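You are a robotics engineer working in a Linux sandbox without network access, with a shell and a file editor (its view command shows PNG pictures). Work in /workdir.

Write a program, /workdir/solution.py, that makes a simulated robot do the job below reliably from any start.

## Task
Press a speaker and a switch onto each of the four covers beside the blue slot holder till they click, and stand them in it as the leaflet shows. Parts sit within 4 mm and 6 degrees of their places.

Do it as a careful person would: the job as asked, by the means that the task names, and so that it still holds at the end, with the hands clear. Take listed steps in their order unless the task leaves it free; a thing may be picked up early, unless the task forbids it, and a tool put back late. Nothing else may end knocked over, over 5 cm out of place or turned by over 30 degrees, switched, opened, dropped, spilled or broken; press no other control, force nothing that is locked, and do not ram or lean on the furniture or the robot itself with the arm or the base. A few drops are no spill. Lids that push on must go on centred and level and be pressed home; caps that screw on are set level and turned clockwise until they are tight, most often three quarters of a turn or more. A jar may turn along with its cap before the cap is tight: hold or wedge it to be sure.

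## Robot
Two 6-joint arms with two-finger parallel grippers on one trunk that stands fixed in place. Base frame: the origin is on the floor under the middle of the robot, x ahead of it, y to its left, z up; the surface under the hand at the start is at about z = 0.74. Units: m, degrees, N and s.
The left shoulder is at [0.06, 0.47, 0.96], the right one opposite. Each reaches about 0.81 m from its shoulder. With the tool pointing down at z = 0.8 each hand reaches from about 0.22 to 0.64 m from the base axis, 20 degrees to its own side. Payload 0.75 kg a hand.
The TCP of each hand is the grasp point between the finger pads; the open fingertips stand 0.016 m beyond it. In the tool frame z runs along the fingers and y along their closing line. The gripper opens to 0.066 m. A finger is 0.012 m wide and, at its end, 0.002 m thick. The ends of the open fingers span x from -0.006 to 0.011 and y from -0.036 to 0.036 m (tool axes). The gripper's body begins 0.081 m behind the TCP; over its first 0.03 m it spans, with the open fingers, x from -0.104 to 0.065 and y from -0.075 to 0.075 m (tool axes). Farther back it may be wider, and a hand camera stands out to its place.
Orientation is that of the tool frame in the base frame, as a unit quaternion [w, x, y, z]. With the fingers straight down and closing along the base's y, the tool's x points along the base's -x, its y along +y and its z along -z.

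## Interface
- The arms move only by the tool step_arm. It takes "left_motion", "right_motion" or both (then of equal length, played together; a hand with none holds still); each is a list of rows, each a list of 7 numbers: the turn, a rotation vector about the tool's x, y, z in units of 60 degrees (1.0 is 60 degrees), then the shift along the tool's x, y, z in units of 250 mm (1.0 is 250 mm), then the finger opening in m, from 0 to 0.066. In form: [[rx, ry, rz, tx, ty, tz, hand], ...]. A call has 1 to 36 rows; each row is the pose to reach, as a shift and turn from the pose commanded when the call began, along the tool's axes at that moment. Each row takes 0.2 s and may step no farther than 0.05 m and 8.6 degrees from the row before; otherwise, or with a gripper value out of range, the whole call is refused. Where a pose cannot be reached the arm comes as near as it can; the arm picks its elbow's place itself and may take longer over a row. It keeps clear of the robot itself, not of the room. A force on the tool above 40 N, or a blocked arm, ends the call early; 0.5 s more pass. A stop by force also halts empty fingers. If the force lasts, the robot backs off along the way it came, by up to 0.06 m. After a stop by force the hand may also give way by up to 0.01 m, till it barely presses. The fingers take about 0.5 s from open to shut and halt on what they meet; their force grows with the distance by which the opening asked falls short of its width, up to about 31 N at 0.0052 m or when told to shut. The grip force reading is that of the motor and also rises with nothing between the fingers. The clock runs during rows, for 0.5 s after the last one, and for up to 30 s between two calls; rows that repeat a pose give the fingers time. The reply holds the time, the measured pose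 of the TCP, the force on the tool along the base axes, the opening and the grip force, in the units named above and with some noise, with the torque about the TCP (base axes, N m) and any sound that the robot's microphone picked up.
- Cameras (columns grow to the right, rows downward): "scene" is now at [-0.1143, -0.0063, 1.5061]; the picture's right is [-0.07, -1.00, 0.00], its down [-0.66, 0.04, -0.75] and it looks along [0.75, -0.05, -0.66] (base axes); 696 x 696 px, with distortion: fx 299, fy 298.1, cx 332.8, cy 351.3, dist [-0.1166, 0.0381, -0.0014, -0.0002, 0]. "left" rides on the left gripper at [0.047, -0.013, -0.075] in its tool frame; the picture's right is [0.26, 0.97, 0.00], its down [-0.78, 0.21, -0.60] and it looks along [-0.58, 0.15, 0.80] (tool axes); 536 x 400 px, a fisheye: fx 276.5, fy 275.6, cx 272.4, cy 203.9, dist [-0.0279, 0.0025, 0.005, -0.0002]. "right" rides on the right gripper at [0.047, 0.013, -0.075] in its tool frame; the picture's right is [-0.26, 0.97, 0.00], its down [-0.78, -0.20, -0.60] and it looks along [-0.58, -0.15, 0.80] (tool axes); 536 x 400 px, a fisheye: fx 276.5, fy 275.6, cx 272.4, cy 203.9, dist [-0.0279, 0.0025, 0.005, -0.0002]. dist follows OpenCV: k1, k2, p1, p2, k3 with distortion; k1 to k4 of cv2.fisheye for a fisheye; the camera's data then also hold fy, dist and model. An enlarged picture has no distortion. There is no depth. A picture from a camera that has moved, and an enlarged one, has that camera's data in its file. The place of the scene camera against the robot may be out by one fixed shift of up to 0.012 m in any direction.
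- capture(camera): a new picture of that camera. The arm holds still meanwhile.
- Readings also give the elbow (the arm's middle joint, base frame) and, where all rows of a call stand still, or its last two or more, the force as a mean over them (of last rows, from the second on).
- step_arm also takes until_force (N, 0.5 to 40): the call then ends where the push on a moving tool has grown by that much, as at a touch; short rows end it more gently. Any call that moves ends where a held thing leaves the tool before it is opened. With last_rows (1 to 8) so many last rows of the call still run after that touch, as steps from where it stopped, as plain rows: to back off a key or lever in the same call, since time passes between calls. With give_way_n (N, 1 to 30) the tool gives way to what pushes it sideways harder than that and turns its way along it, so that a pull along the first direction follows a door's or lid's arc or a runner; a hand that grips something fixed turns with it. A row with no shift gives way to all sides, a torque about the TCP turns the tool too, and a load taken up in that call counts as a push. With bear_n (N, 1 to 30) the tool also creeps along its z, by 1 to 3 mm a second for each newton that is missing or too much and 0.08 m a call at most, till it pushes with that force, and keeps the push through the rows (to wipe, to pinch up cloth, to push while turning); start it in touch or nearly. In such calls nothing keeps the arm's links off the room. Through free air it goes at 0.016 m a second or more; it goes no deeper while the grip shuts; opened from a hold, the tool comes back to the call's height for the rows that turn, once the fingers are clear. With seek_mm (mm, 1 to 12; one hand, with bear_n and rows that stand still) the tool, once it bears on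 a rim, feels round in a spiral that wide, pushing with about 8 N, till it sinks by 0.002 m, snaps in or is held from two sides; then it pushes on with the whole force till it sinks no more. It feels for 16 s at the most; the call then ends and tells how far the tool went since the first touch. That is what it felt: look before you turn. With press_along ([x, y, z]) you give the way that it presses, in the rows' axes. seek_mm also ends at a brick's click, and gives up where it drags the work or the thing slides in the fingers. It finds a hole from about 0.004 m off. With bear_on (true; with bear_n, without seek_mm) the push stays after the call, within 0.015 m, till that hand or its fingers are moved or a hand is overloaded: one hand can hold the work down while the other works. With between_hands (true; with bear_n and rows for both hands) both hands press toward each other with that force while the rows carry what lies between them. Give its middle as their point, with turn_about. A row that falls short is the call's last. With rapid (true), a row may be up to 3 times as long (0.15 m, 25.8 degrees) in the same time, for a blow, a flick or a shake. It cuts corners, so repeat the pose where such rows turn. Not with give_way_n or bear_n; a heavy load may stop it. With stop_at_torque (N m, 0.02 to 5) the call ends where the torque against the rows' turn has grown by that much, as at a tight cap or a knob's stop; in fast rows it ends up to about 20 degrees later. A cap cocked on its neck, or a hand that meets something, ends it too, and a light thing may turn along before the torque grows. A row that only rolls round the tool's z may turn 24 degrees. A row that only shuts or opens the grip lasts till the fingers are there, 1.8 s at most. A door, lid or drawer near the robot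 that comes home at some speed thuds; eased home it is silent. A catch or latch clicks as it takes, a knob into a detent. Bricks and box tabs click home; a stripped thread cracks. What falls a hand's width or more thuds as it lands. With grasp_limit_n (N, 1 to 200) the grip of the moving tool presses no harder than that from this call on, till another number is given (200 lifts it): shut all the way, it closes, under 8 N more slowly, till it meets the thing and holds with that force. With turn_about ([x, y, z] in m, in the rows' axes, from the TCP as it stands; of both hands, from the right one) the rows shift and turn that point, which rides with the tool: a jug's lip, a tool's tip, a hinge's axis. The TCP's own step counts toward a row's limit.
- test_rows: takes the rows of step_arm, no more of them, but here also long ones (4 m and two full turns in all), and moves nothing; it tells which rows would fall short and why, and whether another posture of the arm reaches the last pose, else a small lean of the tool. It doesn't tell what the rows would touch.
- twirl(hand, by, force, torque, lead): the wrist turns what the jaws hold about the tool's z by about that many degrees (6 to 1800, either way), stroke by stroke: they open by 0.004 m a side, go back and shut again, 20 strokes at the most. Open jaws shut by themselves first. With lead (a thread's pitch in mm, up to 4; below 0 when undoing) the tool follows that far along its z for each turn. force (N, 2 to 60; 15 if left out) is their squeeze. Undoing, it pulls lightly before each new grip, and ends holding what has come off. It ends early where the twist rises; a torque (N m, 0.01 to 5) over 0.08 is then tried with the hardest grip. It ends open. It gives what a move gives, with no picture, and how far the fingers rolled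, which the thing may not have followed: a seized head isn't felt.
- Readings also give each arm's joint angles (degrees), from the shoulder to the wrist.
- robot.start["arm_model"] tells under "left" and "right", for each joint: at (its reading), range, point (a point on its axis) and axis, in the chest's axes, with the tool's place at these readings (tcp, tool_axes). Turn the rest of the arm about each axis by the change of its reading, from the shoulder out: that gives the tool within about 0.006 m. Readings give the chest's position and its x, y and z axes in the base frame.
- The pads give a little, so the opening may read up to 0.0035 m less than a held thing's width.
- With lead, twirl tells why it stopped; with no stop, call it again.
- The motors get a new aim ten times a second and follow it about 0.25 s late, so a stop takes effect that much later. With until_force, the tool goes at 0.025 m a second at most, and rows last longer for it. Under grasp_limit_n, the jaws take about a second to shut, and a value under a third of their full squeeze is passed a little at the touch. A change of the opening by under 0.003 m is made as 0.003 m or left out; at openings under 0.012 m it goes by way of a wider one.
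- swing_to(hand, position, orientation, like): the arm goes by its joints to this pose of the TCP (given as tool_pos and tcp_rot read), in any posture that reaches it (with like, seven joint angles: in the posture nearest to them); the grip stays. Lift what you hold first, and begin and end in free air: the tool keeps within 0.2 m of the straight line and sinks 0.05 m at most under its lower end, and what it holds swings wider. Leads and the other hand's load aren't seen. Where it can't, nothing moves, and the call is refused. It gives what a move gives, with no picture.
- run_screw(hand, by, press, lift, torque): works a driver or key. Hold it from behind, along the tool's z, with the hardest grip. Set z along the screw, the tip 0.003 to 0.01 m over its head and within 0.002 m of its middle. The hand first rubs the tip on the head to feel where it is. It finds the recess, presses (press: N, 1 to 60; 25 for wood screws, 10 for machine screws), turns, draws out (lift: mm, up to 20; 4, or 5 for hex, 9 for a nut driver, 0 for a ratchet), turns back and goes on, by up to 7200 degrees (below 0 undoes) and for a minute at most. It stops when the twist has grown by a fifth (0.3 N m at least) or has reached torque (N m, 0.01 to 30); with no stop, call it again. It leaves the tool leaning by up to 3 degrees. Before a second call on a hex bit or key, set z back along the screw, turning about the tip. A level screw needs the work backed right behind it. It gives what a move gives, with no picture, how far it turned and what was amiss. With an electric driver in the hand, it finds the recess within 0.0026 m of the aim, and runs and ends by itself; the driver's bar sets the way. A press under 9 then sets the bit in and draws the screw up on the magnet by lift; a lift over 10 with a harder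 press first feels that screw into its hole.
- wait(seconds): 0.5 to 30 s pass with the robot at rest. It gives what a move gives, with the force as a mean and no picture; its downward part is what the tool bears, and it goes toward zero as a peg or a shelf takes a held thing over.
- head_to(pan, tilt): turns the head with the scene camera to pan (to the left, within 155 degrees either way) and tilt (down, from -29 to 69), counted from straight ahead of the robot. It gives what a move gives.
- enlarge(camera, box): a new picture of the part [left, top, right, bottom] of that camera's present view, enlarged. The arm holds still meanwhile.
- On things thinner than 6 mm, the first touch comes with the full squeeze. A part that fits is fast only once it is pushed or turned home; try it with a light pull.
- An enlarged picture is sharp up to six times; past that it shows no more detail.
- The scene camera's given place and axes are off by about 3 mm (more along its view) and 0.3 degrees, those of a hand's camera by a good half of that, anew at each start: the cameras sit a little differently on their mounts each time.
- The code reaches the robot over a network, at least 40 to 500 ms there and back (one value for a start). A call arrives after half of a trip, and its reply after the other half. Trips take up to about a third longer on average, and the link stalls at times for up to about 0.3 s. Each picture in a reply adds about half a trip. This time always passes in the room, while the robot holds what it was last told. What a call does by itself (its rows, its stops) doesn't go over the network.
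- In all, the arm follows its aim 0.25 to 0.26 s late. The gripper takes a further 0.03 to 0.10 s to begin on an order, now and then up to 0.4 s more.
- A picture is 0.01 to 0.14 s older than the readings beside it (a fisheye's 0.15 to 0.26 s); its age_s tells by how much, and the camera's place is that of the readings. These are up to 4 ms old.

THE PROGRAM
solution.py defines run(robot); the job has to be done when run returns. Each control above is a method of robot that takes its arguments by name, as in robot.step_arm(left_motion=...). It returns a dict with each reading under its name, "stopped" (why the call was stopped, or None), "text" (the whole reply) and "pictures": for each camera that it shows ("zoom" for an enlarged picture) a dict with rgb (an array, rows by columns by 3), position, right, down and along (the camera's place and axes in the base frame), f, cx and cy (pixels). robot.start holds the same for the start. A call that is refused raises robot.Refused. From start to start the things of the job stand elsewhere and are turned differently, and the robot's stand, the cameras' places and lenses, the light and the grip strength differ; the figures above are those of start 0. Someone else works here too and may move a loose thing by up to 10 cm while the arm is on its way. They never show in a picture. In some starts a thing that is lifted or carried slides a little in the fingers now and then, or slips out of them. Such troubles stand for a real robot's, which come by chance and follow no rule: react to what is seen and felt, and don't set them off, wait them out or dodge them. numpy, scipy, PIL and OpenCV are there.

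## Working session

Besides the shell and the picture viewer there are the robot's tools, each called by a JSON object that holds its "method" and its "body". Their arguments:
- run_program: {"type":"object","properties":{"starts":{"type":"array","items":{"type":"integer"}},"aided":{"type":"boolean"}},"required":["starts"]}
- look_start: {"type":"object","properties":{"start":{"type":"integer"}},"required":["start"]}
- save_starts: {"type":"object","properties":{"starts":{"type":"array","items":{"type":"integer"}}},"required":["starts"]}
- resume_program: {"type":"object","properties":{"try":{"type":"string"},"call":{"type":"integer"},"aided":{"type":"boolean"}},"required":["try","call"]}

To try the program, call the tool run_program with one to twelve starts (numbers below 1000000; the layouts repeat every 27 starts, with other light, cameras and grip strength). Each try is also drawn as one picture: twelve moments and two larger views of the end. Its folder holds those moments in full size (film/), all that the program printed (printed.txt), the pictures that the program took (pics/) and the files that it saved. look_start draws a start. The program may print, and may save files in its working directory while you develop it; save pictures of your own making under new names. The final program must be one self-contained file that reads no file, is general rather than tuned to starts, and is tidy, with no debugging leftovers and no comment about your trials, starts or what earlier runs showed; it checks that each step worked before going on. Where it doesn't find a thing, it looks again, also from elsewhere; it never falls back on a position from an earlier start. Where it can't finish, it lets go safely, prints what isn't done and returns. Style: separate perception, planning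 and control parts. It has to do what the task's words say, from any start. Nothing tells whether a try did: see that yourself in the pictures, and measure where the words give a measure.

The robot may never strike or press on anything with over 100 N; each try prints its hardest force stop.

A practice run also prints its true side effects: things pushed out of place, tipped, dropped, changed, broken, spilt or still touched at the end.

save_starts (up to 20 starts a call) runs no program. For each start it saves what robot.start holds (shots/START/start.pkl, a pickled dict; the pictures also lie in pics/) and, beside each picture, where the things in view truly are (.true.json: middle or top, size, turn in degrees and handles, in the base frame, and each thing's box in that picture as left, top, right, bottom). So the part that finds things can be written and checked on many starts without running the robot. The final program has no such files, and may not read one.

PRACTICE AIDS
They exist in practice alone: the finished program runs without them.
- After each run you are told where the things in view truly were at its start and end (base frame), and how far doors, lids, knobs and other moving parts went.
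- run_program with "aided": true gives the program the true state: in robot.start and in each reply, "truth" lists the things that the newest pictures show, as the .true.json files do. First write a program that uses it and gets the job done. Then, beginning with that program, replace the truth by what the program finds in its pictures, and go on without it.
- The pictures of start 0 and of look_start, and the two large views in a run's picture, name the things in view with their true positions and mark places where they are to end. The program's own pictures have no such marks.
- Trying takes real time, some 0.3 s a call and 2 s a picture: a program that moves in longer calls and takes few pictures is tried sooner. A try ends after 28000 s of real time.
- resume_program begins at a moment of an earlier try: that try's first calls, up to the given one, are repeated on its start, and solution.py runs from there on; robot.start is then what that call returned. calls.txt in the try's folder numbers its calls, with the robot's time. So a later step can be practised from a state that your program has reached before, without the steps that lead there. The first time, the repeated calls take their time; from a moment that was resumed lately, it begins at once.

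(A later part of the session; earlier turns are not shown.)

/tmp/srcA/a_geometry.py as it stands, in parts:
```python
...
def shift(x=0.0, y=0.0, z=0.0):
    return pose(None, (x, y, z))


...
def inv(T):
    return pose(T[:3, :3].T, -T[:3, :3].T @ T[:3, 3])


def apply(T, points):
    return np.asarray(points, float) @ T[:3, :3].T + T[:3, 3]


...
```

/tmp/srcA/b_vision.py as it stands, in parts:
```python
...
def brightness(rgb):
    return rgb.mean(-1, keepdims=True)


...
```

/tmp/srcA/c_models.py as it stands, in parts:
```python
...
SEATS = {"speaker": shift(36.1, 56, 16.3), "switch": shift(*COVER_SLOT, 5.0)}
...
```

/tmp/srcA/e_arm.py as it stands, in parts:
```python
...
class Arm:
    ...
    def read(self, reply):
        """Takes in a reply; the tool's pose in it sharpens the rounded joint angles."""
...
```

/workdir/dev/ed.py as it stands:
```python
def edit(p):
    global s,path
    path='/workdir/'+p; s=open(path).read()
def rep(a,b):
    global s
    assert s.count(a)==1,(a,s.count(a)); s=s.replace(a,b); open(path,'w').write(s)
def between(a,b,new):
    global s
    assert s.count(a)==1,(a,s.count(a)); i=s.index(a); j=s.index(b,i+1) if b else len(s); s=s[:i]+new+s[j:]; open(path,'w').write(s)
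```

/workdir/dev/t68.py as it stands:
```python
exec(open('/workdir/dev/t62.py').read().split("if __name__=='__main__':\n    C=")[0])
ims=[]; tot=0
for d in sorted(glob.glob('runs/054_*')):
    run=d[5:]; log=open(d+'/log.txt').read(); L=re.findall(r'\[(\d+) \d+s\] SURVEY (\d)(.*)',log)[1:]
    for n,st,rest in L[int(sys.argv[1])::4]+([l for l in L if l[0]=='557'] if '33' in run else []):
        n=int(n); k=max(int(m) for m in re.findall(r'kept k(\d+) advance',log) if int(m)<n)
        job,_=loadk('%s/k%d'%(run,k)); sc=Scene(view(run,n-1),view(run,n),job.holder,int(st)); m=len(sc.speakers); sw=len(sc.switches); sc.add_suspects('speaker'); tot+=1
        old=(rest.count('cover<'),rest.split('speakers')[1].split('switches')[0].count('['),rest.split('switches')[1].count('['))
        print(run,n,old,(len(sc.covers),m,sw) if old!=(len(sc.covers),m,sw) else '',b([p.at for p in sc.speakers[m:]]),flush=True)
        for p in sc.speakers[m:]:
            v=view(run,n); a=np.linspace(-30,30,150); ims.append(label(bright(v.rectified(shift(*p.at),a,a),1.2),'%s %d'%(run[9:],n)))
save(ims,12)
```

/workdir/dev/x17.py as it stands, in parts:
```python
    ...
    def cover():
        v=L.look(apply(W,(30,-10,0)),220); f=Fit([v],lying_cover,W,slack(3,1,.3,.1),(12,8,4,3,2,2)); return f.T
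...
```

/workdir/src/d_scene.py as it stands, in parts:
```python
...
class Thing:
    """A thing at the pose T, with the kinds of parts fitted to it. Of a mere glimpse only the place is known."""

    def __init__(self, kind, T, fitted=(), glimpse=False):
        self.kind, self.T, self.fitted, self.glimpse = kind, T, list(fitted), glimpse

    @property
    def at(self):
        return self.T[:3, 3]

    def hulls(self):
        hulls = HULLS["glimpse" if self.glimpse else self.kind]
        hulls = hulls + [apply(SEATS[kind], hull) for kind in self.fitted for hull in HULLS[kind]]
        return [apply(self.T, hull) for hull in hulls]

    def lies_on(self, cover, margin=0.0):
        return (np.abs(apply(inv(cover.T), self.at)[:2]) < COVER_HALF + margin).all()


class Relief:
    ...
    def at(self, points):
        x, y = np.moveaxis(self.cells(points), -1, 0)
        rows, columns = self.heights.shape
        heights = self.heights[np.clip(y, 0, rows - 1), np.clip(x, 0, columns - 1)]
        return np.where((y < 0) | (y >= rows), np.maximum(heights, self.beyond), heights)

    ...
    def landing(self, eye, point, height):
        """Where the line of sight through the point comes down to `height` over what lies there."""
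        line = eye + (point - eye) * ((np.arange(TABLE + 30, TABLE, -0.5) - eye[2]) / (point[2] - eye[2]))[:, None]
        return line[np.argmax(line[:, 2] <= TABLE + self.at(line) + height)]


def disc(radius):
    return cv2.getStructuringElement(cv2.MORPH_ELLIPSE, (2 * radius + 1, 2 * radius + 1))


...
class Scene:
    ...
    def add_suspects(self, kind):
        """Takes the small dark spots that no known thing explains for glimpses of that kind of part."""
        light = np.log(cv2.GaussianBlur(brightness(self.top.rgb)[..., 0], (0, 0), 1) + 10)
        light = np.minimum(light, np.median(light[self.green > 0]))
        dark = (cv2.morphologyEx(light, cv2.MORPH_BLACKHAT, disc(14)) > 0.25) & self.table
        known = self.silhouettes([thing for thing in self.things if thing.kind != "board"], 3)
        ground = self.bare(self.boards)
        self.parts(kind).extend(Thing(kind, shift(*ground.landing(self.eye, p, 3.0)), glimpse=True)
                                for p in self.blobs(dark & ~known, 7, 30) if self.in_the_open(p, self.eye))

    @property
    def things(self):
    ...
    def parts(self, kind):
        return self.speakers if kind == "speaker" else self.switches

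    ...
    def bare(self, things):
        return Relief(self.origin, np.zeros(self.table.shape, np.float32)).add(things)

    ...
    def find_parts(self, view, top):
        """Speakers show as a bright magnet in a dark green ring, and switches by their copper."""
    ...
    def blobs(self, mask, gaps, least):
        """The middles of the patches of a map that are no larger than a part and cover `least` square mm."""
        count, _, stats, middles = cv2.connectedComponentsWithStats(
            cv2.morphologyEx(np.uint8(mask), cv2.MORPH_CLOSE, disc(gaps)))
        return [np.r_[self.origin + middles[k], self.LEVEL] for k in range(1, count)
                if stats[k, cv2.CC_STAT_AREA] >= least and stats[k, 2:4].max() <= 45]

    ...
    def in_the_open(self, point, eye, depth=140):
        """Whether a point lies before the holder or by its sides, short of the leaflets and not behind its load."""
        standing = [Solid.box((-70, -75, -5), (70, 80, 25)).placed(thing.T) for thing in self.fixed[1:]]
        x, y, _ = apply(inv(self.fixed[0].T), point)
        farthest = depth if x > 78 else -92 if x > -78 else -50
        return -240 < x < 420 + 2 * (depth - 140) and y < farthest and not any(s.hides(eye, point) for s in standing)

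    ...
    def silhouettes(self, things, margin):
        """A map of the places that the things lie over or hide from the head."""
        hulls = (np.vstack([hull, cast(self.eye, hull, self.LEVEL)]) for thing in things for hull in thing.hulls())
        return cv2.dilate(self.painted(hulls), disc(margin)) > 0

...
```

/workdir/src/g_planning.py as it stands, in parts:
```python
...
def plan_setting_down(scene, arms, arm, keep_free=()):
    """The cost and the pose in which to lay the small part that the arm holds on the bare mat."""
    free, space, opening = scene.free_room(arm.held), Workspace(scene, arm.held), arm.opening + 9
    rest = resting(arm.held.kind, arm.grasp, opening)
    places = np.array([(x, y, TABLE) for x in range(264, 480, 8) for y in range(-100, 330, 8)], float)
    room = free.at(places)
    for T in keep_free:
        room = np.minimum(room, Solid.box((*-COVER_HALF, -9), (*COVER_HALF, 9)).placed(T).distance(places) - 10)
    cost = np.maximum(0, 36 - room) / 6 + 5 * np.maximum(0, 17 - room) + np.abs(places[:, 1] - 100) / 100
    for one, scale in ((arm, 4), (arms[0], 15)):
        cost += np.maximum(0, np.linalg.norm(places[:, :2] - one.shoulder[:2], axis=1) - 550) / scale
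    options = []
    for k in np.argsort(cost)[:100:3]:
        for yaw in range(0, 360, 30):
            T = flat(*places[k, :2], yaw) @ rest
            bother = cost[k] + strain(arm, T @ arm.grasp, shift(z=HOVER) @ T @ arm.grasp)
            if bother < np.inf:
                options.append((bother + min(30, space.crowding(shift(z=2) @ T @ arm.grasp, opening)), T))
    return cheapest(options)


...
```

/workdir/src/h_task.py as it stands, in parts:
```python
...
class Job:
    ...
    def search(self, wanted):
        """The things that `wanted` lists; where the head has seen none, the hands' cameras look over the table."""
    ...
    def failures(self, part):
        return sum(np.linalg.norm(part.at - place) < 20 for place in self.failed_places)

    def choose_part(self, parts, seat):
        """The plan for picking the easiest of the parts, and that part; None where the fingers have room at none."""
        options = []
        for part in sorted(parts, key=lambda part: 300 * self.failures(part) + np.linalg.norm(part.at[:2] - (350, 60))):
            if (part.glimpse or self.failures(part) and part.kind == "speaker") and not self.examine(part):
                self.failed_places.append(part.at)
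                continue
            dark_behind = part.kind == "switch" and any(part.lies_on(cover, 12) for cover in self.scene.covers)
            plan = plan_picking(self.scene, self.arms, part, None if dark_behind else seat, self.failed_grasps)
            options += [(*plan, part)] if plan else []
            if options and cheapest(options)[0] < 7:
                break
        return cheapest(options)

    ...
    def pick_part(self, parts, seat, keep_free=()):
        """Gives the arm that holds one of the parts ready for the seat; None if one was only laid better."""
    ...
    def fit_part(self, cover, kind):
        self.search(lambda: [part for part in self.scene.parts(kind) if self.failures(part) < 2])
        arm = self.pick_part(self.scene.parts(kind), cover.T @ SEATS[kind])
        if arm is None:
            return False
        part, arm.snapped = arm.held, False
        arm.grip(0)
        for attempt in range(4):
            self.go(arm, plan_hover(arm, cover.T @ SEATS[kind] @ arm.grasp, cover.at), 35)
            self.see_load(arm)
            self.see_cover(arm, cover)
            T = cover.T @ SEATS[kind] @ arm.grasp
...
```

```bash
cd /workdir; cat > /tmp/e.py <<'EOF'
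exec(open('/workdir/dev/ed.py').read())
edit('src/d_scene.py')
between('''        light = np.log(cv2.GaussianBlur(brightness(self.top.rgb)''','''    @property
    def things''','''        light = np.log(cv2.GaussianBlur(brightness(self.top.rgb)[..., 0], (0, 0), 1) + 10)
        light = np.minimum(np.where(self.top.seen, light, np.inf), np.median(light[self.green > 0]))
        dark = np.uint8((cv2.morphologyEx(light, cv2.MORPH_BLACKHAT, disc(14)) > 0.25) & self.table)
        known = self.silhouettes([thing for thing in self.things if thing.kind != "board"], 3)
        spots = self.blobs(cv2.morphologyEx(dark * ~known, cv2.MORPH_OPEN, disc(2)), 7, 30)
        self.parts(kind).extend(Thing(kind, shift(*self.bare(self.boards).landing(self.eye, p, 3.0)), glimpse=True)
                                for p in spots if self.in_the_open(p, self.eye))

''')
EOF
python3 /tmp/e.py; cat dev/ed.py; sed -n '/def add_suspects/,/def parts/p' src/d_scene.py; time python3 dev/t68.py 0 | grep -v '()$'
```

```text
def edit(p):
    global s,path
    path='/workdir/'+p; s=open(path).read()
def rep(a,b):
    global s
    assert s.count(a)==1,(a,s.count(a)); s=s.replace(a,b); open(path,'w').write(s)
def between(a,b,new):
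    global s
    assert s.count(a)==1,(a,s.count(a)); i=s.index(a); j=s.index(b,i+1) if b else len(s); s=s[:i]+new+s[j:]; open(path,'w').write(s)
    def add_suspects(self, kind):
        """Takes the small dark spots that no known thing explains for glimpses of that kind of part."""
        light = np.log(cv2.GaussianBlur(brightness(self.top.rgb)[..., 0], (0, 0), 1) + 10)
        light = np.minimum(np.where(self.top.seen, light, np.inf), np.median(light[self.green > 0]))
        dark = np.uint8((cv2.morphologyEx(light, cv2.MORPH_BLACKHAT, disc(14)) > 0.25) & self.table)
        known = self.silhouettes([thing for thing in self.things if thing.kind != "board"], 3)
        spots = self.blobs(cv2.morphologyEx(dark * ~known, cv2.MORPH_OPEN, disc(2)), 7, 30)
        self.parts(kind).extend(Thing(kind, shift(*self.bare(self.boards).landing(self.eye, p, 3.0)), glimpse=True)
                                for p in spots if self.in_the_open(p, self.eye))

    @property
    def things(self):
        return self.fixed + self.covers + self.boards + self.speakers + self.switches

    def parts(self, kind):
054_start20 41 (4, 4, 4)  ([ 455.7 -344.3  743. ] [356.6 161.7 743. ])
054_start20 254 (4, 3, 3) (3, 3, 3) ([354.9 161.8 743. ])
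054_start21 41 (4, 4, 3)  ([352.  187.4 742.5])
054_start21 235 (3, 3, 2)  ([352.2 186.9 742.5] [384.8 212.4 742.5] [464.4 212.4 742.5])
054_start21 387 (1, 1, 0)  ([332.9 161.  742.5] [352.2 187.1 742.5] [437.3 212.4 742.5])
054_start21 549 (1, 1, 1)  ([332.9  88.4 742.5] [443.5 212.4 742.5])
054_start22 39 (4, 4, 4)  ([ 298.7 -246.6  743. ] [426.4 266.  743. ] [446.7 265.8 743. ])
054_start22 263 (2, 2, 2)  ([392.5 266.3 743. ] [434.3 266.1 743. ])
054_start22 366 (1, 1, 1)  ([338.6 186.2 743. ] [388.1 266.3 743. ])
054_start22 382 (1, 1, 1)  ([338.6 186.2 743. ] [388.4 266.3 743. ] [428.2 266.1 743. ])
054_start23 41 (4, 4, 4)  ([ 298.  -350.2  743. ])
054_start23 158 (4, 4, 5) (4, 4, 4) ([ 298.5 -350.2  743. ])
054_start23 174 (4, 4, 5) (4, 4, 4) ([ 298.  -350.2  743. ])
054_start24 41 (4, 4, 4)  ([377.8 164.7 743. ])
054_start24 312 (4, 3, 3) (3, 3, 3) ([385.8 164.7 743. ])
054_start24 470 (3, 2, 1) (2, 2, 2) ([387.9 164.7 743. ])
054_start25 41 (4, 4, 4)  ([ 290.4 -298.1  743. ])
054_start25 260 (2, 2, 2)  ([435.7 214.8 743. ])
054_start25 451 (1, 1, 1)  ([430.4 214.8 743. ])
054_start25 596 (1, 1, 1)  ([434.8 214.8 743. ])
054_start26 41 (4, 4, 4)  ([337.1 136.3 743. ] [425.9 216.3 743. ])
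054_start26 257 (2, 2, 2)  ([435.5 216.3 743. ])
054_start32 380 (1, 1, 1)  ([438.1 217.8 742.5])
054_start33 39 (4, 4, 4)  ([392.2 265.  743. ])
054_start33 299 (3, 3, 3)  ([389.3 265.  743. ] [430.8 265.9 743. ])
054_start33 472 (1, 1, 1)  ([387.5 265.  743. ] [428.1 265.9 743. ])
054_start33 611 (1, 0, 1)  ([390.9 143.1 743. ] [388.3 265.  743. ] [425.8 265.9 743. ])
054_start33 557 (1, 0, 1)  ([390.9 143.1 743. ])
054_start34 262 (3, 3, 3)  ([303.7 268.3 742.5] [375.6 268.3 742.5])
054_start34 411 (1, 1, 2) (1, 1, 1) ([378.3 268.1 742.5])
054_start34 543 (1, 1, 1)  ([372.8 268.2 742.5])
054_start35 254 (3, 3, 3)  ([386.2 271.1 743. ])
real	1m13.637s
user	1m21.195s
sys	0m2.091s
```

```bash
cd /workdir; sed -i 's/cv2.MORPH_OPEN, disc(2)), 7, 30)/cv2.MORPH_OPEN, disc(3)), 7, 30)/' src/d_scene.py; time python3 dev/t68.py 0 | grep -v '()$'
```

```text
054_start20 41 (4, 4, 4)  ([ 255.7 -344.6  743. ] [346.3 161.8 743. ])
054_start20 254 (4, 3, 3) (3, 3, 3) ([ 256.2 -344.6  743. ] [346.3 161.8 743. ])
054_start20 408 (2, 1, 1) (1, 1, 1) ([ 263.3 -344.6  743. ] [ 298.2 -344.6  743. ])
054_start21 41 (4, 4, 3)  ([ 612.  -299.4  742.5] [352.  187.4 742.5])
054_start21 235 (3, 3, 2)  ([352.1 187.  742.5])
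054_start21 387 (1, 1, 0)  ([352.  187.1 742.5])
054_start21 549 (1, 1, 1)  ([ 615.  -299.4  742.5] [ 646.7 -299.4  742.5])
054_start22 263 (2, 2, 2)  ([ 592.8 -247.2  743. ])
054_start24 41 (4, 4, 4)  ([ 242.2 -346.7  743. ])
054_start24 312 (4, 3, 3) (3, 3, 3) ([ 283.  -346.7  743. ] [ 310.7 -346.7  743. ])
054_start24 470 (3, 2, 1) (2, 2, 2) ([ 267.9 -346.7  743. ])
054_start24 618 (3, 2, 1) (2, 2, 2) ([ 266.9 -346.7  743. ] [ 282.9 -346.7  743. ])
054_start26 257 (2, 2, 2)  ([ 562.6 -295.1  743. ])
054_start26 467 (2, 1, 1) (1, 1, 1) ([ 585.8 -295.1  743. ])
054_start31 41 (4, 4, 4)  ([ 273.8 -345.9  743. ])
054_start31 266 (3, 2, 2) (2, 2, 2) ([ 253.8 -345.9  743. ] [ 285.5 -345.9  743. ])
054_start31 395 (1, 1, 1)  ([ 272.3 -345.9  743. ] [ 543.2 -346.9  743. ])
054_start32 380 (1, 1, 1)  ([ 694.1 -303.   742.5] [ 288.7 -301.   742.5])
054_start33 611 (1, 0, 1)  ([392.4 136.  743. ] [389.6 156.  743. ])
054_start33 557 (1, 0, 1)  ([392.4 136.  743. ] [389.6 156.  743. ])
054_start34 39 (4, 4, 4)  ([ 469.  -246.5  742.5])
054_start34 262 (3, 3, 3)  ([ 463.9 -246.5  742.5])
054_start34 411 (1, 1, 2) (1, 1, 1) ([ 311.3 -245.5  742.5])
054_start34 543 (1, 1, 1)  ([ 317.4 -245.5  742.5] [ 479.4 -246.5  742.5])
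054_start35 590 (1, 1, 1)  ([ 251.9 -247.2  743. ] [ 275.7 -247.2  743. ])
real	1m15.712s
user	1m22.030s
sys	0m1.923s
```

```bash
cd /workdir; cat src/d_finding.py; cat src/e_arm.py
```

```text
# ======================================================================================
# Perception, part 3: finding the things in a picture.
# ======================================================================================

def slack(across, turning, height=0.01, tilt=0.01):
    """How far a thing that lies on the table may be from its guessed pose."""
    return (across, across, height, tilt, tilt, turning)


def levelled(T, eye, z=TABLE):
    """The pose T slid along the line of sight to the height z and laid flat."""
    return flat(*cast(eye, T[:3, 3], z)[:2], yaw_of(T), z)


def slope(T):
    return angle_between(T[:3, 2], UP)


def lies_flat(T):
    return slope(T) < 2.5 and T[2, 3] < TABLE + 5


def tint(rgb, a, b):
    return (rgb[..., a] - rgb[..., b]) / (rgb[..., a] + rgb[..., b] + 10)


def off_mat(rgb):
    """1 where a colour is not green or blue, falling to 0 on the mats and the holder."""
    return np.clip((0.22 - tint(rgb, 1, 0)) / 0.12, 0, 1)


def warmth(rgb):
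    """How much a colour is that of copper."""
    return np.minimum(tint(rgb, 0, 2) / 1.5, tint(rgb, 0, 1))


def patch(view, T, radius):
    """The colours within a square about the origin of the pose T."""
    across = np.linspace(-radius, radius, 9)
    return view.rectified(T, across, across).reshape(-1, 3)


class TopView:
    """Pictures laid flat on a level plane; later ones lie over earlier ones."""

    def __init__(self, views, centre, half, z, grain):
        self.grain = grain
        xs, ys = (np.arange(c - h, c + h, grain) for c, h in zip(centre, np.broadcast_to(half, 2)))
        self.points = np.stack(np.broadcast_arrays(xs[None, :], ys[:, None], z), -1)
        self.rgb, self.seen = np.zeros(self.points.shape, np.float32), np.zeros(self.points.shape[:2], bool)
        for view in views:
            seen = view.shows(self.points.reshape(-1, 3)).reshape(self.seen.shape)
            self.rgb[seen] = view.rectified(shift(z=z), xs, ys)[seen]
            self.seen |= seen

    def darkness(self):
        """1 where the colour may be that of a cover, falling to 0 on the mats and on all that is brighter."""
        bare, value = off_mat(self.rgb), brightness(self.rgb)[..., 0]
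        mat = self.seen & (bare < 0.5)
        return bare * np.clip(2.6 - 1.5 * value / (np.median(value[mat]) if mat.any() else 100), 0, 1)

    def rectangles(self, inside, outside, half, count):
        """The best places for a rectangle filled with the `inside` map and bordered by the `outside` map."""
        inside, outside = (np.where(self.seen, m, 0.5).astype(np.float32) for m in (inside, outside))
        across = self.grain * np.arange(-(n := int((np.hypot(*half) + 12) / self.grain)), n + 1)
        grid = np.stack(np.meshgrid(across, across), -1)
        yaws, scores = np.arange(0, 180, 4), []
        for yaw in yaws:
            beyond = (np.abs(grid @ turn(z=yaw)[:2, :2]) - half).max(-1)
            masks = (beyond < 0, (beyond < 0) & (beyond > -10), (beyond > 0) & (beyond < 10))
            scores.append(sum(cv2.filter2D(m, -1, np.float32(mask / mask.sum()), borderType=cv2.BORDER_CONSTANT)
                              for m, mask in zip((inside, inside, outside), masks)) / 3)
        best, which, found = np.max(scores, 0), np.argmax(scores, 0), []
        for _ in range(count):
            at = np.unravel_index(best.argmax(), best.shape)
            found.append((float(best[at]), flat(*self.points[at][:2], yaws[which[at]])))
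            best[np.linalg.norm(self.points - self.points[at], axis=-1) < 1.6 * min(half)] = 0
        return found


def reaches(view, point, widest):
    """Shrinking widths of edge searches in pixels, the first one `widest` mm at that point."""
    first = max(3.0, widest * view.f[0] / np.linalg.norm(point - view.eye))
    return np.geomspace(first, 2.0, 3 + int(np.log2(first)))


def spun(T, angles, axis=UP, centre=(0, 0, 0)):
    """The pose T turned by each of the angles about an axis through a centre, both in its own frame."""
    return [T @ shift(*centre) @ pose(rot(a * np.asarray(axis))) @ inv(shift(*centre)) for a in angles]


def locate(view, model, guesses, room, reach, grain, channel=colour):
    """Fits a model that may lie `reach` mm from one of the guesses; `grain` is in mm."""
    edges = EdgeMap(view, grain * view.f[0] / np.linalg.norm(guesses[0][:3, 3] - view.eye), channel)
    _, T, guess = max(((*edges.slide(model, guess, reach), guess) for guess in guesses), key=lambda found: found[0])
    sight = inv(guess)[:3, :3] @ (T[:3, 3] - view.eye)
    along = np.square(room[:3])
    back = apply(inv(guess), T[:3, 3]) @ (sight / along) / (sight @ (sight / along))
    T = shift(*back * (view.eye - T[:3, 3])) @ T
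    return Fit([view], model, T, room, reaches(view, T[:3, 3], 3 * grain))


def battery_end_shows(view, T):
    """How plainly the battery terminals and the switch's slot lie where this pose has them."""
    spots = [brightness(patch(view, T @ shift(*p), 3.5)) for p in COVER_TERMINALS]
    return (np.mean([np.log((s.max() + 5) / (np.median(s) + 5)) for s in spots])
            + np.max(1 - off_mat(patch(view, T @ shift(*COVER_SLOT, 1), 3))) / 2)


def find_covers(view, centre, half, count, tilt=0.3):
    top, found = TopView([view], centre, half, TABLE + PLATE, 3.0), []
    for score, T in top.rectangles(top.darkness(), 1 - off_mat(top.rgb), COVER_HALF, count):
        if score > 0.68:
            fits = [Fit([view], lying_cover, T @ turn(z=a), slack(8, 4, 8, tilt), reaches(view, T[:3, 3], 9))
                    for a in (0, 180)]
            fit = max(fits, key=lambda f: battery_end_shows(view, f.T))
            if fit.share > 0.5 and fit.hits > 40:
                found.append(fit)
    return found


def find_holder(view):
    """Finds the blue holder by its white label."""
    blue = np.uint8((tint(view.rgb, 2, 1) > 0.15) & (tint(view.rgb, 2, 0) > 0.25))
    count, labels, stats, middles = cv2.connectedComponentsWithStats(blue)
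    if count < 2:
        return None
    biggest = 1 + stats[1:, cv2.CC_STAT_AREA].argmax()
    hull = cv2.fillConvexPoly(np.zeros_like(blue), cv2.convexHull(cv2.findNonZero(np.uint8(labels == biggest))), 1)
    white = np.uint8(hull & (view.rgb[..., 0] > 0.8 * np.median(view.rgb[labels == biggest][:, 2])))
    count, labels, stats, _ = cv2.connectedComponentsWithStats(white)
    if count < 2:
        return None
    label = view.on_level(np.argwhere(labels == 1 + stats[1:, cv2.CC_STAT_AREA].argmax())[:, ::-1], TABLE + HOLDER_TOP)
    along = np.linalg.svd(label - label.mean(0), full_matrices=False)[2][0]
    T = flat(*label.mean(0)[:2], np.degrees(np.arctan2(along[1], along[0])))
    if apply(inv(T), view.on_level(middles[biggest], TABLE + 20))[1] < 0:
        T = T @ turn(z=180)
    return fit_holder(view, T @ shift(y=-HOLDER_LABEL[1]), slack(5, 4, 8, 0.3), 8)


def fit_holder(view, guess, room, reach):
    rough = locate(view, holder_outline, spun(guess, (-3, 0, 3)), room, reach, 1.5, blueness)
    fit = Fit([view], HOLDER, rough.T, room, (2, 2))
    return fit if rough.share > 0.5 and fit.share > 0.45 else None


def fit_cover(view, guess, room, reach):
    fit = locate(view, lying_cover, spun(guess, range(-9, 10, 3)), room, reach, 1.5, greenness)
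    return fit if fit.share > (0.55 if alike(fit.T, guess, (4, 2)) else 0.68) and fit.hits > 40 else None


def find_boards(view, centre, half):
    top = TopView([view], centre, half, TABLE + BOARD_TOP, 2.0)
    bare, value = off_mat(top.rgb), brightness(top.rgb)[..., 0]
    white = bare * np.clip(4 * value / np.percentile(value[top.seen], 97) - 1.8, 0, 1)
    fits = [Fit([view], BOARD, T @ turn(z=a), slack(4, 3), reaches(view, T[:3, 3], 4))
            for score, T in top.rectangles(white, 1 - bare, BOARD_HALF, 2) if score > 0.65 for a in (0, 180)]
    return [fit for fit in sorted(fits, key=lambda f: f.hits)[-1:] if fit.share > 0.3]


def turned_to_tab(view, T):
    """The pose T of a speaker, turned to where the picture shows its copper tab."""
    angles = np.arange(0, 360, 4)
    ring = np.array([[apply(T @ turn(z=a), SPEAKER_TAB + (x, y, 0)) for x in (-3.5, -2, 2, 3.5) for y in (-0.6, 0.6)]
                     for a in angles])
    redness = tint(view.colours(view.pixels(ring)), 0, 1).mean(1)
    return T @ turn(z=angles[gaussian_filter1d(redness, 2, mode="wrap").argmax()])


def fit_speaker(view, guess, room, reach):
    T = turned_to_tab(view, locate(view, speaker, [guess], room, reach, 0.4).T)
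    fit = Fit([view], speaker, T, room, reaches(view, T[:3, 3], 1.2))
    return fit if fit.share > 0.3 else None


def fit_switch(view, T, room, reach, axes, turned):
    """A switch that may have slid from the pose T, and turned by so many degrees about these axes of its own."""
    def refined(guess):
        return Fit([view], switch, guess, room, reaches(view, T[:3, 3], 0.8))

    edges, best = EdgeMap(view, 0.4 * view.f[0] / np.linalg.norm(T[:3, 3] - view.eye)), refined(T)
    deeper = [shift(*by * unit(T[:3, 3] - view.eye)) for by in (0, -3, 3)]
    for angles in (range(-turned, turned + 1, 4), range(-turned // 3, turned // 3 + 1, 2), (-2, 0, 2)):
        if best.share > 0.7:
            break
        guesses = [edges.slide(switch, D @ guess, reach) for D in deeper
                   for axis in axes for guess in spun(best.T, angles, axis, SWITCH_MIDDLE)]
        guesses.sort(key=lambda guess: -guess[0] * len(switch(apply(inv(guess[1]), view.eye))[0][0]) ** 0.5)
        rival = max((refined(guess) for _, guess in guesses[:8]), key=lambda fit: fit.hits)
        best = rival if rival.hits > 1.04 * best.hits else best
    return best if best.share > 0.42 and best.hits > 55 else None


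def fit_raised_cover(view, T, kinds, axis, centre):
    """A cover with these parts that may have slid across its y from the pose T, and turned about an axis."""
    model = functools.partial(raised_cover, kinds=kinds)
    poses = np.array([turned @ shift(x, 0, z) for turned in spun(T, np.arange(-21, 22, 1.5), axis, centre)
                      for x in np.arange(-12, 13, 1.5) for z in np.arange(-6, 7, 1.5)])
    edges = EdgeMap(view, 1.5 * view.f[0] / np.linalg.norm(T[:3, 3] - view.eye), strongest_colour)
    guesses = unlike(poses[np.argsort(-edges.agreement(model, T, poses))[:200]], 4, (3.5, 3.5))
    fit = max((Fit([view], model, guess, (3, 1.5, 2, 1.5, 3, 1.5), (8, 5, 3, 2, 2)) for guess in [T] + guesses),
              key=lambda fit: fit.hits)
    return fit if fit.share > 0.45 and fit.hits > 30 else None


def fit_fallen_cover(views, guesses, kinds, play):
    """A cover with these parts near one of the guessed poses, at whatever slope."""
    model = functools.partial(raised_cover, kinds=kinds)
    fit = max((Fit(views, model, T, (3,) * 6, (8, 5, 3, 2), play) for T in guesses), key=lambda fit: fit.hits)
    return fit if fit.share > 0.33 and fit.hits > 45 else None


def fit_seated_parts(view, T):
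    """The pose of a cover near the pose T, as its speaker and switch show it from afar."""
    fit = locate(view, seated_parts, [T], (3, 3, 1, 0.5, 0.5, 1), 12, 0.8)
    return fit if fit.share > 0.3 else None


def crossing(eyes, points):
    """The point nearest to the lines of sight from the eyes through the points."""
    across = [np.eye(3) - np.outer(d, d) for d in unit(np.array(points) - eyes)]
    return np.linalg.solve(sum(across), sum(m @ eye for m, eye in zip(across, eyes)))


def knob_shows(views, T):
    """How plainly the black knob lies where this pose of a switch has it, and not at its slot's other end."""
    evidence = 0.0
    for view in views:
        ends = []
        for side in (1, -1):
            points = SWITCH_KNOB * (1, side, 1) + 0.9 * (2 * Shape.CORNERS - 1)
            seen = ~np.any([s.hides(apply(inv(T), view.eye), points) for s in SWITCH.solids[:3]], 0)
            rgb = view.colours(view.pixels(apply(T, points)))
            pallor = np.log(rgb.max(1) + 10) + 4 * np.abs(tint(rgb, 1, 0))
            ends.append((pallor @ seen / max(seen.sum(), 1), seen.mean()))
        evidence += (ends[1][0] - ends[0][0]) * min(ends[0][1], ends[1][1])
    return evidence


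class PartFinder:
    """Finds from two views a switch however it lies, or a speaker that shows its magnet."""

    def __init__(self, kind):
        if kind == "speaker":
            self.model, self.middle, self.rests = speaker, SPEAKER_MIDDLE, [[np.eye(4)]]
        else:
            self.model, self.middle = switch, SWITCH_MIDDLE
            self.rests = [[turn(z=a) @ turn(y=roll) for a in range(0, 360, 7)] for roll in (90, -90, 0)]
        self.templates = Templates(self.model, self.middle, 0.4 if kind == "speaker" else 1)

    def find(self, views, point, reach):
        """The part whose middle lies within `reach` mm of the point, if there is one."""
        def likeliest(poses, count, *reaches):
            found = []
            for T in poses:
                (a, A), (b, B) = (edges.slide(self.model, T, by) for edges, by in zip(maps, reaches))
                sights = [apply(A, self.middle), apply(B, self.middle)]
                middle = crossing(eyes, sights)
                miss = np.linalg.norm(np.cross(middle - eyes[0], unit(sights[0] - eyes[0])))
                found.append((a + b - miss / 20, shift(*middle - apply(T, self.middle)) @ T))
            return unlike([T for _, T in sorted(found, key=lambda guess: -guess[0])], count, (1.5, 10))

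        eyes = np.array([view.eye for view in views])
        maps = [EdgeMap(view, 0.5 * view.f[0] / np.linalg.norm(point - view.eye)) for view in views]
        guesses = [T for turns in self.rests
                   for T in likeliest([shift(*point) @ T @ shift(*-self.middle) for T in turns], 2, reach, reach)]
        for view, *reaches in ((views[0], 1, 5), (views[1], 5, 1)):
            guesses += likeliest(self.templates.search(view, point, reach, 30), 3, *reaches)
        fit = self.best(views, guesses)
        if self.model is speaker:
            fit = self.best(views, [turned_to_tab(view, fit.T) for view in views])
            return fit if fit.share > 0.35 and fit.hits > 120 else None
        for _ in range(3):
            nearby = spun(fit.T, (0, -20, -10, 10, 20), (0, 1, 0), self.middle)
            fit = self.best(views, nearby + [fit.T @ shift(y=y) for y in (-1.5, 1.5)])
            fit = self.refine(views, max((fit.T, fit.T @ turn(z=180)), key=lambda T: knob_shows(views, T)))
            if not 0.25 < fit.share < 0.55:
                break
        return fit if fit.share > 0.43 and fit.hits > 190 else None

    def best(self, views, guesses):
        return max((self.refine(views, T) for T in guesses), key=lambda fit: fit.share * fit.hits ** 0.5)

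    def refine(self, views, guess):
        per_mm = views[0].f[0] / np.linalg.norm(guess[:3, 3] - views[0].eye)
        widths = np.r_[1.3, 1.0, 0.7, 0.5, 0.35, 0.3] * per_mm
        return Fit(views, self.model, guess, (2, 2, 2, 12, 12, 12), widths, 0.3 * per_mm)


# ======================================================================================
# Control: one arm with its gripper and camera. Poses are true ones, not those of the readings.
# ======================================================================================

class Trouble(Exception):
    """A step did not work."""


class Stopped(Trouble):
    """A move was ended early by the robot."""


OPEN = 66.0
REST = np.array([0.0, -14.0, 124.0, 0.0, 70.0, 0.0])
STIFFNESS = np.array([43.0, 284.0, 284.0, 10.4, 37.0, 10.4])     # of the joints, N m per radian


class Arm:
    def __init__(self, robot, side):
        self.robot, self.side = robot, side
        self.sign = 1 if side == "left" else -1
        self.chain = Chain(robot.start["arm_model"][side], robot.start["chest position"])
        self.shoulder = self.chain.shoulder
        self.offsets, self.base = np.zeros(6), np.eye(4)
        self.held, self.grasp, self.snapped = None, None, False
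        self.read(robot.start)
        self.lens = View(robot.start["pictures"][side])
        self.mount = inv(self.tool) @ self.lens.T
        self.command, self.asked_opening = self.q.copy(), self.opening

    # ---- readings

    def read(self, reply):
        """Takes in a reply; the tool's pose in it sharpens the rounded joint angles."""
        def value(name):
            return np.array(reply[f"{self.side}_{name}"], float)

        q, T = value("joint angles")[Chain.USED], pose(from_quaternion(value("tcp_rot")), 1000 * value("tool_pos"))
        reached, J = self.chain.jacobian(q)
        error = np.r_[T[:3, 3] - reached[:3, 3], rotvec(T[:3, :3] @ reached[:3, :3].T)]
        self.q = q + np.linalg.solve(J.T @ J + 4 * np.eye(6), J.T @ error)
        self.opening = 1000 * float(value("opening"))
        self.force = value("mean force" if f"{self.side}_mean force" in reply else "ft_force")
        for sound in re.findall("snap|pop", str(reply.get("heard"))):
            self.snapped = sound == "snap"

    def place(self, q):
        return self.base @ self.chain.forward(q + self.offsets)

    @property
    def tool(self):
        return self.place(self.q)

    @property
    def load(self):
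        """The pose of the thing held."""
        return self.tool @ inv(self.grasp)

    @property
    def fingers(self):
        return [solid.grown(0.5).placed(self.tool) for solid in finger_solids(self.opening)]

    @property
    def parked(self):
        return np.abs(self.q - REST).max() < 3

    def bearing(self, point):
        return np.degrees(np.arctan2(point[1] - self.shoulder[1], point[0] - self.shoulder[0]))

    def look(self, point, span):
        """An enlarged picture, about `span` mm wide at that point."""
        self.lens.T = self.tool @ self.mount
        size = np.array(self.lens.rgb.shape[1::-1])
        half = min(self.lens.f[0] * span / 2 / np.linalg.norm(point - self.lens.eye), size[1] / 2)
        middle = np.clip(self.lens.pixels(np.asarray(point, float)), half, size - half)
        box = [int(a) for a in np.r_[middle - half, middle + half]]
        view = View(self.robot.enlarge(camera=self.side, box=box)["pictures"]["zoom"])
        view.T, view.screens = self.tool @ self.mount, self.fingers
        return view

    # ---- kinematics

    def solve(self, T, near):
        q = self.chain.inverse(inv(self.base) @ T, near + self.offsets)
        return None if q is None else q - self.offsets

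    def posture(self, T):
        """The joint angles for a pose, well away from a straight elbow or wrist; None if there are none."""
        q = self.chain.posture(inv(self.base) @ T)
        if q is None or q[2] < 30 or q[4] < 15 or abs(q[3]) > 162 or self.chain.room(q - self.offsets) < 4:
            return None
        return q - self.offsets

    def line(self, T, q, pace):
        """Joint angles along the straight line from the posture q to the pose T."""
        start, path = self.place(q), []
        distance, angle = gap(start, T)
        for t in easing(max(distance / pace, angle * 3 / pace)):
            q = self.solve(blend(start, T, t), q)
            if q is None or self.chain.room(q) < 1:
                raise Trouble(f"the {self.side} arm cannot reach {T[:3, 3].round()}")
            path.append(q)
        return path

    def sweep(self, goal, q, pace):
        """Joint angles evenly from the posture q to the posture `goal`."""
        distance = gap(self.place(q), self.place(goal))[0]
        return [q + t * (goal - q) for t in easing(max(distance / pace, np.abs(goal - q).max() * 3 / pace))]

    @staticmethod
    def play_of(q):
        """How far the command must lie from a joint to move it backward and forward."""
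        return (np.array([-0.15, -1.85 - 0.023 * q[1], -0.55 - 0.006 * q[1], -0.1, -0.1, -0.05]),
                np.array([0.16, -0.17, 0.0, 0.1, 0.1, 0.05]))

    def slack(self, q):
        """The command under which the joints rest at q with no strain."""
        return q + np.mean(self.play_of(q), 0)

    # ---- moves

    def call(self, control, **arguments):
        try:
            reply = control(**arguments)
        except self.robot.Refused as refusal:
            raise Trouble(f"{self.side} arm: {refusal}") from None
        self.read(reply)
        return reply

    def send(self, commands, **options):
        """Plays joint commands as rows."""
        fine, opening = [self.command], min(self.asked_opening, OPEN) / 1000
        for command in commands:
            distance, angle = gap(self.chain.forward(fine[-1]), self.chain.forward(command))
            fine += list(np.linspace(fine[-1], command, 2 + int(max(distance / 110, angle / 20)))[1:])
        for first in range(1, len(fine), 36):
            origin = inv(self.chain.forward(self.command))
            poses = [origin @ self.chain.forward(c) for c in fine[first:first + 36]]
            rows = [[float(a) for a in np.r_[rotvec(T) / 60, T[:3, 3] / 250, opening]] for T in poses]
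            rapid = (np.array([gap(a, b) for a, b in zip([np.eye(4)] + poses, poses)]) > (48, 8.3)).any()
            reply = self.call(self.robot.step_arm, **{f"{self.side}_motion": rows}, rapid=bool(rapid), **options)
            self.command = fine[first:first + 36][-1]
            if reply["stopped"]:
                self.command = self.q.copy()
                raise Stopped(f"{self.side} arm: {reply['stopped']}")
            if any("out of reach" in remark for remark in reply):
                self.swing(self.q)

    def lead(self, path):
        """Commands that make the joints follow a path in spite of their friction."""
        commands, command, before = [], self.command, self.q
        for k, q in enumerate(path):
            low, high = self.play_of(q)
            way = np.sign(q - before) * (np.abs(q - before) > 0.01)
            ahead = np.where(way > 0, high, low)
            taken_up = np.where(way != 0, before + ahead, command)
            if k == 0 and np.abs(taken_up - command).max() > 0.8:
                commands.append(taken_up)
            command, before = np.where(way != 0, q + ahead, command), q
            commands.append(command)
        return commands

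    def follow(self, path):
        self.send(self.lead(path))

    def move(self, *poses, pace=35):
        """Along straight lines through the poses, `pace` mm a row at most."""
        path = [self.q]
        for T in poses:
            path += self.line(T, path[-1], pace)
        self.follow(path[1:])

    def travel(self, postures, pace=50):
        """By the joints through the postures."""
        path = [self.q]
        for q in postures:
            if np.abs(q - path[-1]).max() > 0.2:
                path += self.sweep(q, path[-1], pace)
        self.follow(path[1:])
        self.check_arrival(self.place(postures[-1]))

    def check_arrival(self, T):
        if gap(self.tool, T)[0] > 11:
            self.swing(self.q)
            raise Trouble(f"the {self.side} arm does not get to {T[:3, 3].round()}")

    def pause(self):
        self.call(self.robot.wait, seconds=0.5)

    def swing(self, q):
        """To a posture by the robot's own joint move, which also makes the commanded pose known."""
        command = self.slack(q)
        aimed = self.chain.forward(command)
        self.call(self.robot.swing_to, hand=self.side, position=[float(a) for a in aimed[:3, 3] / 1000],
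                  orientation=to_quaternion(aimed), like=[float(a) for a in np.insert(q, 2, 0)])
        self.command = command

    def before(self, T, point=TIP, way=None, cant=3):
        """The pose from which to approach the pose T: set back, and canted so that no joint sticks on the way."""
        way, pivot = T[:3, 2] if way is None else way, apply(T, point)
        return pose(rot(apply(turn(z=self.bearing(pivot)), (cant, -cant, 0))), pivot - 12 * way) @ shift(*-pivot) @ T

    def settle(self, T):
        """Moves straight to a pose and takes the strain off the joints, which would else creep on."""
        path = self.line(T, self.q, 17)
        commands = self.lead(path)
        self.send(commands + [commands[-1], self.slack(path[-1])])

    def gets_to(self, T, across, along, point=TIP, way=None, cant=3):
        """Comes to a pose along a way, and anew while a point of the tool ends farther off than allowed."""
        way, aimed = T[:3, 2] if way is None else way, T
        for attempt in range(5):
            if not alike(self.tool, self.before(aimed, point, way, cant), (4, 2.5)):
                self.move(self.before(aimed, point, way, cant), pace=25)
            self.settle(aimed)
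            error = apply(self.tool, point) - apply(T, point)
            miss = max(abs(error @ way) / along, np.linalg.norm(np.cross(error, way)) / across)
            if miss < 1 + 0.15 * attempt or np.linalg.norm(error) > 8:
                break
            aimed = shift(*-np.clip(error / 2, -1, 1)) @ aimed
        return np.linalg.norm(error) < max(across, along) + 1.5

    def approach(self, T, *allowed, **how):
        if not self.gets_to(T, *allowed, **how):
            raise Trouble(f"the {self.side} hand is held up short of {T[:3, 3].round()}")

    def push(self, force):
        """What must be added to the command for the soft joints to bear down with that force."""
        return np.degrees(np.degrees(-force * self.chain.jacobian(self.q)[1][2]) / 1000 / STIFFNESS)

    def drag(self, T, force):
        """Along a straight line to the pose, bearing down with that force."""
        self.send([command + self.push(force) for command in self.lead([self.q] + self.line(T, self.q, 10))])

    def press(self, force):
        """Presses straight down on what the hand touches, and eases off."""
        touching = self.slack(self.q)
        touching[1] = self.q[1] + self.play_of(self.q)[1][1]
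        with contextlib.suppress(Stopped):
            self.send([touching + self.push(force * share) for share in (0.1, 0.2, 0.4, 0.7, 1, 1, 1)])
        self.send([self.slack(self.q) + self.push(force * share) for share in (0.6, 0.3, 0.1)])

    def press_home(self, force, width):
        """Presses down while feeling round for the seat, `width` mm at most."""
        along = [float(a) for a in -self.chain.forward(self.command)[2, :3]]
        with contextlib.suppress(Stopped):
            self.send([self.command] * 3, bear_n=force, seek_mm=width, press_along=along)
        self.command = self.q.copy()

    def grip(self, opening, limit=200):
        self.asked_opening = opening
        self.send([self.command], grasp_limit_n=limit)

    def let_go(self, opening):
        self.held = None
        self.grip(opening)


def easing(rows):
    """Fractions of a way that takes about so many rows at full pace, with a gentle start and end."""
    count = int(np.ceil(rows))
    if rows < 0.15:
        return np.ones(1)
    speeds = np.r_[0.4, np.ones(count), 0.45, 0.12]
    return np.cumsum(speeds) / speeds.sum()


class Head:
    """The camera on the robot's head, set once to look at the table."""

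    def __init__(self, robot):
        self.robot, self.shift = robot, np.eye(4)
        robot.head_to(pan=0, tilt=52)
        self.whole = View(robot.capture(camera="scene")["pictures"]["scene"])

    def look(self, point, span):
        """An enlarged picture, about `span` mm wide at that point."""
        middle = self.whole.pixels(np.asarray(point, float))
        half = self.whole.f[0] * span / 2 / np.linalg.norm(point - self.whole.eye)
        box = [int(a) for a in np.r_[middle - half, middle + half]]
        view = View(self.robot.enlarge(camera="scene", box=box)["pictures"]["zoom"])
        view.T = self.shift @ view.T
        return view
```

```bash
cd /workdir; cat > /tmp/e.py <<'EOF'
exec(open('/workdir/dev/ed.py').read())
edit('src/d_scene.py')
rep('''        spots = self.blobs(cv2.morphologyEx(dark * ~known, cv2.MORPH_OPEN, disc(3)), 7, 30)
''','''        spots = self.blobs(cv2.morphologyEx(dark * ~known, cv2.MORPH_OPEN, disc(3)), 11, 30)
''')
rep('''for p in spots if self.in_the_open(p, self.eye))

    @property''','''for p in spots if self.in_the_open(p, self.eye, 120))

    @property''')
EOF
python3 /tmp/e.py; time python3 dev/t68.py 0 | grep -v '()$'; grep -n "kept k\|SURVEY\|rouble" runs/054_start33/log.txt | tail -32
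```

```text
054_start20 41 (4, 4, 4)  ([346.3 161.8 743. ])
054_start20 254 (4, 3, 3) (3, 3, 3) ([346.3 161.8 743. ])
054_start21 41 (4, 4, 3)  ([352.  187.5 742.5])
054_start21 235 (3, 3, 2)  ([352.  187.1 742.5])
054_start21 387 (1, 1, 0)  ([352.  187.2 742.5])
054_start33 611 (1, 0, 1)  ([391.5 142.  743. ])
054_start33 557 (1, 0, 1)  ([391.5 142.  743. ])
432:[358 731s] kept k358 advance
433:[360 731s] SURVEY 2 [] (cover<[537.9 -26.3 740. ] -128> cover<[294.3 -11.3 740. ] 0>) (board<[338.7 162.3 740. ] -85>) speakers [361. 183. 753.] [356. 219. 753.] switches [295. 203. 751.] [247. 283. 745.]
435:[360 731s] kept k360 fit_part
469:[385 782s] kept k385 fit_part
542:[443 910s] kept k443 advance
544:[447 915s] SURVEY 2 ['speaker', 'switch'] (cover<[537.9 -26.3 740. ] -128> cover<[295.3 -12.1 740. ] 0>) (board<[338.7 161.5 740. ] -84>) speakers [330.  44. 759.] [363. 181. 753.] switches [342. -20. 746.] [247. 283. 745.]
546:[447 915s] kept k447 stand_cover
577:[470 963s] kept k470 advance
578:[472 963s] SURVEY 3 [] (cover<[537.9 -26.3 740. ] -128>) (board<[338.7 161.5 740. ] -84>) speakers [363. 181. 753.] switches [247. 283. 745.]
599:[486 997s] kept k486 fit_part
629:[511 1046s] kept k511 advance
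630:[513 1046s] SURVEY 3 [] (cover<[348.9 -23.6 740. ] 139>) (board<[338.7 161.5 740. ] -84>) speakers [363. 181. 753.] switches [247. 283. 745.]
632:[513 1046s] kept k513 fit_part
674:[555 1137s] kept k555 advance
675:[557 1137s] SURVEY 3 [] (cover<[348.9 -23.6 740. ] 139>) (board<[338.7 161.5 740. ] -84>) speakers switches [247. 283. 745.]
677:[557 1137s] kept k557 fit_part
691:[578 1180s] kept k578 advance
692:[580 1180s] SURVEY 3 [] (cover<[348.9 -23.6 740. ] 139>) (board<[338.7 161.5 740. ] -84>) speakers switches [247. 283. 745.]
694:[580 1180s] kept k580 fit_part
716:[609 1238s] kept k609 advance
717:[611 1238s] SURVEY 3 [] (cover<[348.9 -23.6 740. ] 139>) (board<[338.7 161.5 740. ] -84>) speakers switches [247. 283. 745.]
719:[611 1238s] kept k611 fit_part
740:[638 1299s] kept k638 advance
741:[640 1299s] SURVEY 3 [] (cover<[348.9 -23.6 740. ] 139>) (board<[338.7 161.5 740. ] -84>) speakers switches [247. 283. 745.]
743:[640 1299s] kept k640 fit_part
765:[669 1358s] kept k669 advance
766:[671 1358s] SURVEY 3 [] (cover<[348.9 -23.6 740. ] 139>) (board<[338.7 161.5 740. ] -84>) speakers switches [247. 283. 745.]
768:[671 1358s] kept k671 fit_part
790:[700 1418s] kept k700 advance
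791:[702 1418s] SURVEY 3 [] (cover<[348.9 -23.6 740. ] 139>) (board<[338.7 161.5 740. ] -84>) speakers switches [247. 283. 745.]
793:[702 1418s] kept k702 fit_part
811:[724 1466s] PRINT ABORT troubles
real	1m22.653s
user	1m28.457s
sys	0m2.376s
```

```bash
cd /workdir; cat > /tmp/e.py <<'EOF'
exec(open('/workdir/dev/ed.py').read())
edit('src/h_task.py')
rep('''        self.search(lambda: [part for part in self.scene.parts(kind) if self.failures(part) < 2])
        arm = self.pick_part(self.scene.parts(kind), cover.T @ SEATS[kind])
''','''        arm = self.pick_part(self.find_parts(kind), cover.T @ SEATS[kind])
''')
rep('''    def choose_part(self, parts, seat):''','''    def find_parts(self, kind):
        """The loose parts of a kind, looked for again and more closely where none seems of use."""
        def promising():
            return [part for part in self.scene.parts(kind) if self.failures(part) < 2]

        if not promising():
            self.search(promising)
            self.scene.add_suspects(kind)
        return self.scene.parts(kind)

    def choose_part(self, parts, seat):''')
edit('src/g_planning.py')
rep('''    room = free.at(places)
    for T in keep_free:''','''    room = np.where(apply(inv(space.holder), places)[:, 1] < -105, free.at(places), 0)
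    for T in keep_free:''')
EOF
python3 /tmp/e.py; W=220 sh dev/l.sh 054_start33 513 600; grep -n "speaker" runs/054_start33/printed.txt | tail; ls runs/054_start33 | head -30
```

```text
[513 1046s] SURVEY 3 [] (cover<[348.9 -23.6 740. ] 139>) (board<[338.7 161.5 740. ] -84>) speakers [363. 181. 753.] switches [247. 283. 745.]
[513 1046s] plan_next_cover -> (bring cover<[348.9 -23.6 740. ] 139> <[348.9 -23.6 740. ] 139> None None) cpu 0.8
[513 1046s] FIT_PART cover<[348.9 -23.6 740. ] 139> speaker
[523 1069s] EXAMINE speaker<[385.5 93.6 743.7] -144>
[529 1082s] find speaker 527 529 0.15 47 [-7.43 -5.26 -9.72] z [ 0.08 -0.93 0.35] yaw -13 tilt 69 knob 0.05
[533 1092s] find speaker 531 533 0.19 66 [-10.49 -3.44 3.76] z [ 0.08 -0.95 0.31] yaw -171 tilt 72 knob 0.01
[533 1092s] EXAMINE -> False cpu 3.2
[533 1092s] EXAMINE speaker<[363. 181.3 752.7] -91>
[537 1101s] find speaker 535 537 0.51 190 [-0.41 -0.45 -0.73] z [ 0.01 -0.02 1. ] yaw -94 tilt 1 knob 0.00
[537 1101s] settle 0.0 [ 1.2 0.7 0. 0. 0. -0.3]
[537 1101s] EXAMINE -> True cpu 2.0
[537 1101s] plan_picking -> (2.69 left G(w13.1 o19 t0 c0.9) fit) cpu 0.0
[537 1101s] COME_TO left speaker<[362.6 180.9 752. ] -94> G(w13.1 o19 t0 c0.9)
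[539 1107s] fit 539 speaker 0.48 89 off [-0.5 0.6 -0.2 0.6 0.4 -4.1]
[541 1110s] fit 541 speaker 0.46 77 off [ 0.9 -0.3 0.4 0.6 -0. 0.1]
[542 1112s] settle left [ 0.6 -1.6 0.6] F [ 1.2 -0.4 -2. ]
[544 1117s] settle left [ 1.3 -1.1 0. ] F [ 0.5 -0.4 -1.6]
[544 1117s] approach left 1.20 0.90 calls 3 err [ 1. -0.3 -0.3] own 
[544 1117s] TAKE left speaker<[362.8 180.6 752.3] -98> G(w13.1 o19 t0 c0.9) 15
[545 1118s] grip left (0, 15) -> 13.10 sag [-0.5 -0.2 0.2]
[547 1122s] grip left (0,) -> 12.80 sag [ 0.2 -0.3 1.1]
[548 1125s] STOP stopped in row 6 (left hand): the held thing left the tool; the commanded pose is now the measured one
[548 1125s] PRINT Trying again: left arm: stopped in row 6 (left hand): the held thing left the tool; the commanded pose is now the measured one.
[548 1125s] RECOVER
[551 1129s] grip left (12.0,) -> 12.00 sag [ 0.1 0.1 -0.1]
[557 1137s] SURVEY 3 [] (cover<[348.9 -23.6 740. ] 139>) (board<[338.7 161.5 740. ] -84>) speakers switches [247. 283. 745.]
[557 1137s] plan_next_cover -> (bring cover<[348.9 -23.6 740. ] 139> <[348.9 -23.6 740. ] 139> None None) cpu 0.7
[557 1137s] FIT_PART cover<[348.9 -23.6 740. ] 139> speaker
[571 1168s] PRINT Trying again: no part can be picked.
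[571 1168s] RECOVER
[573 1172s] grip left (65.9,) -> 65.90 sag [-0.2 0.2 -0.1]
[580 1180s] SURVEY 3 [] (cover<[348.9 -23.6 740. ] 139>) (board<[338.7 161.5 740. ] -84>) speakers switches [247. 283. 745.]
[580 1180s] plan_next_cover -> (bring cover<[348.9 -23.6 740. ] 139> <[348.9 -23.6 740. ] 139> None None) cpu 0.8
[580 1180s] FIT_PART cover<[348.9 -23.6 740. ] 139> speaker
[594 1211s] EXAMINE speaker<[250.4 283.2 739.7] -152>
[598 1218s] find speaker 596 598 0.16 50 [-0.26 -1.08 -8.01] z [-0.95 -0.18 0.26] yaw -79 tilt 75 knob 0.03
calls.txt
film
film.png
k126.pkl
k130.pkl
k153.pkl
k171.pkl
k181.pkl
k201.pkl
k238.pkl
k295.pkl
k299.pkl
k322.pkl
k342.pkl
k358.pkl
k360.pkl
k37.pkl
k385.pkl
k443.pkl
k447.pkl
k470.pkl
k486.pkl
k511.pkl
k513.pkl
k53.pkl
k555.pkl
k557.pkl
k578.pkl
k580.pkl
k609.pkl
```

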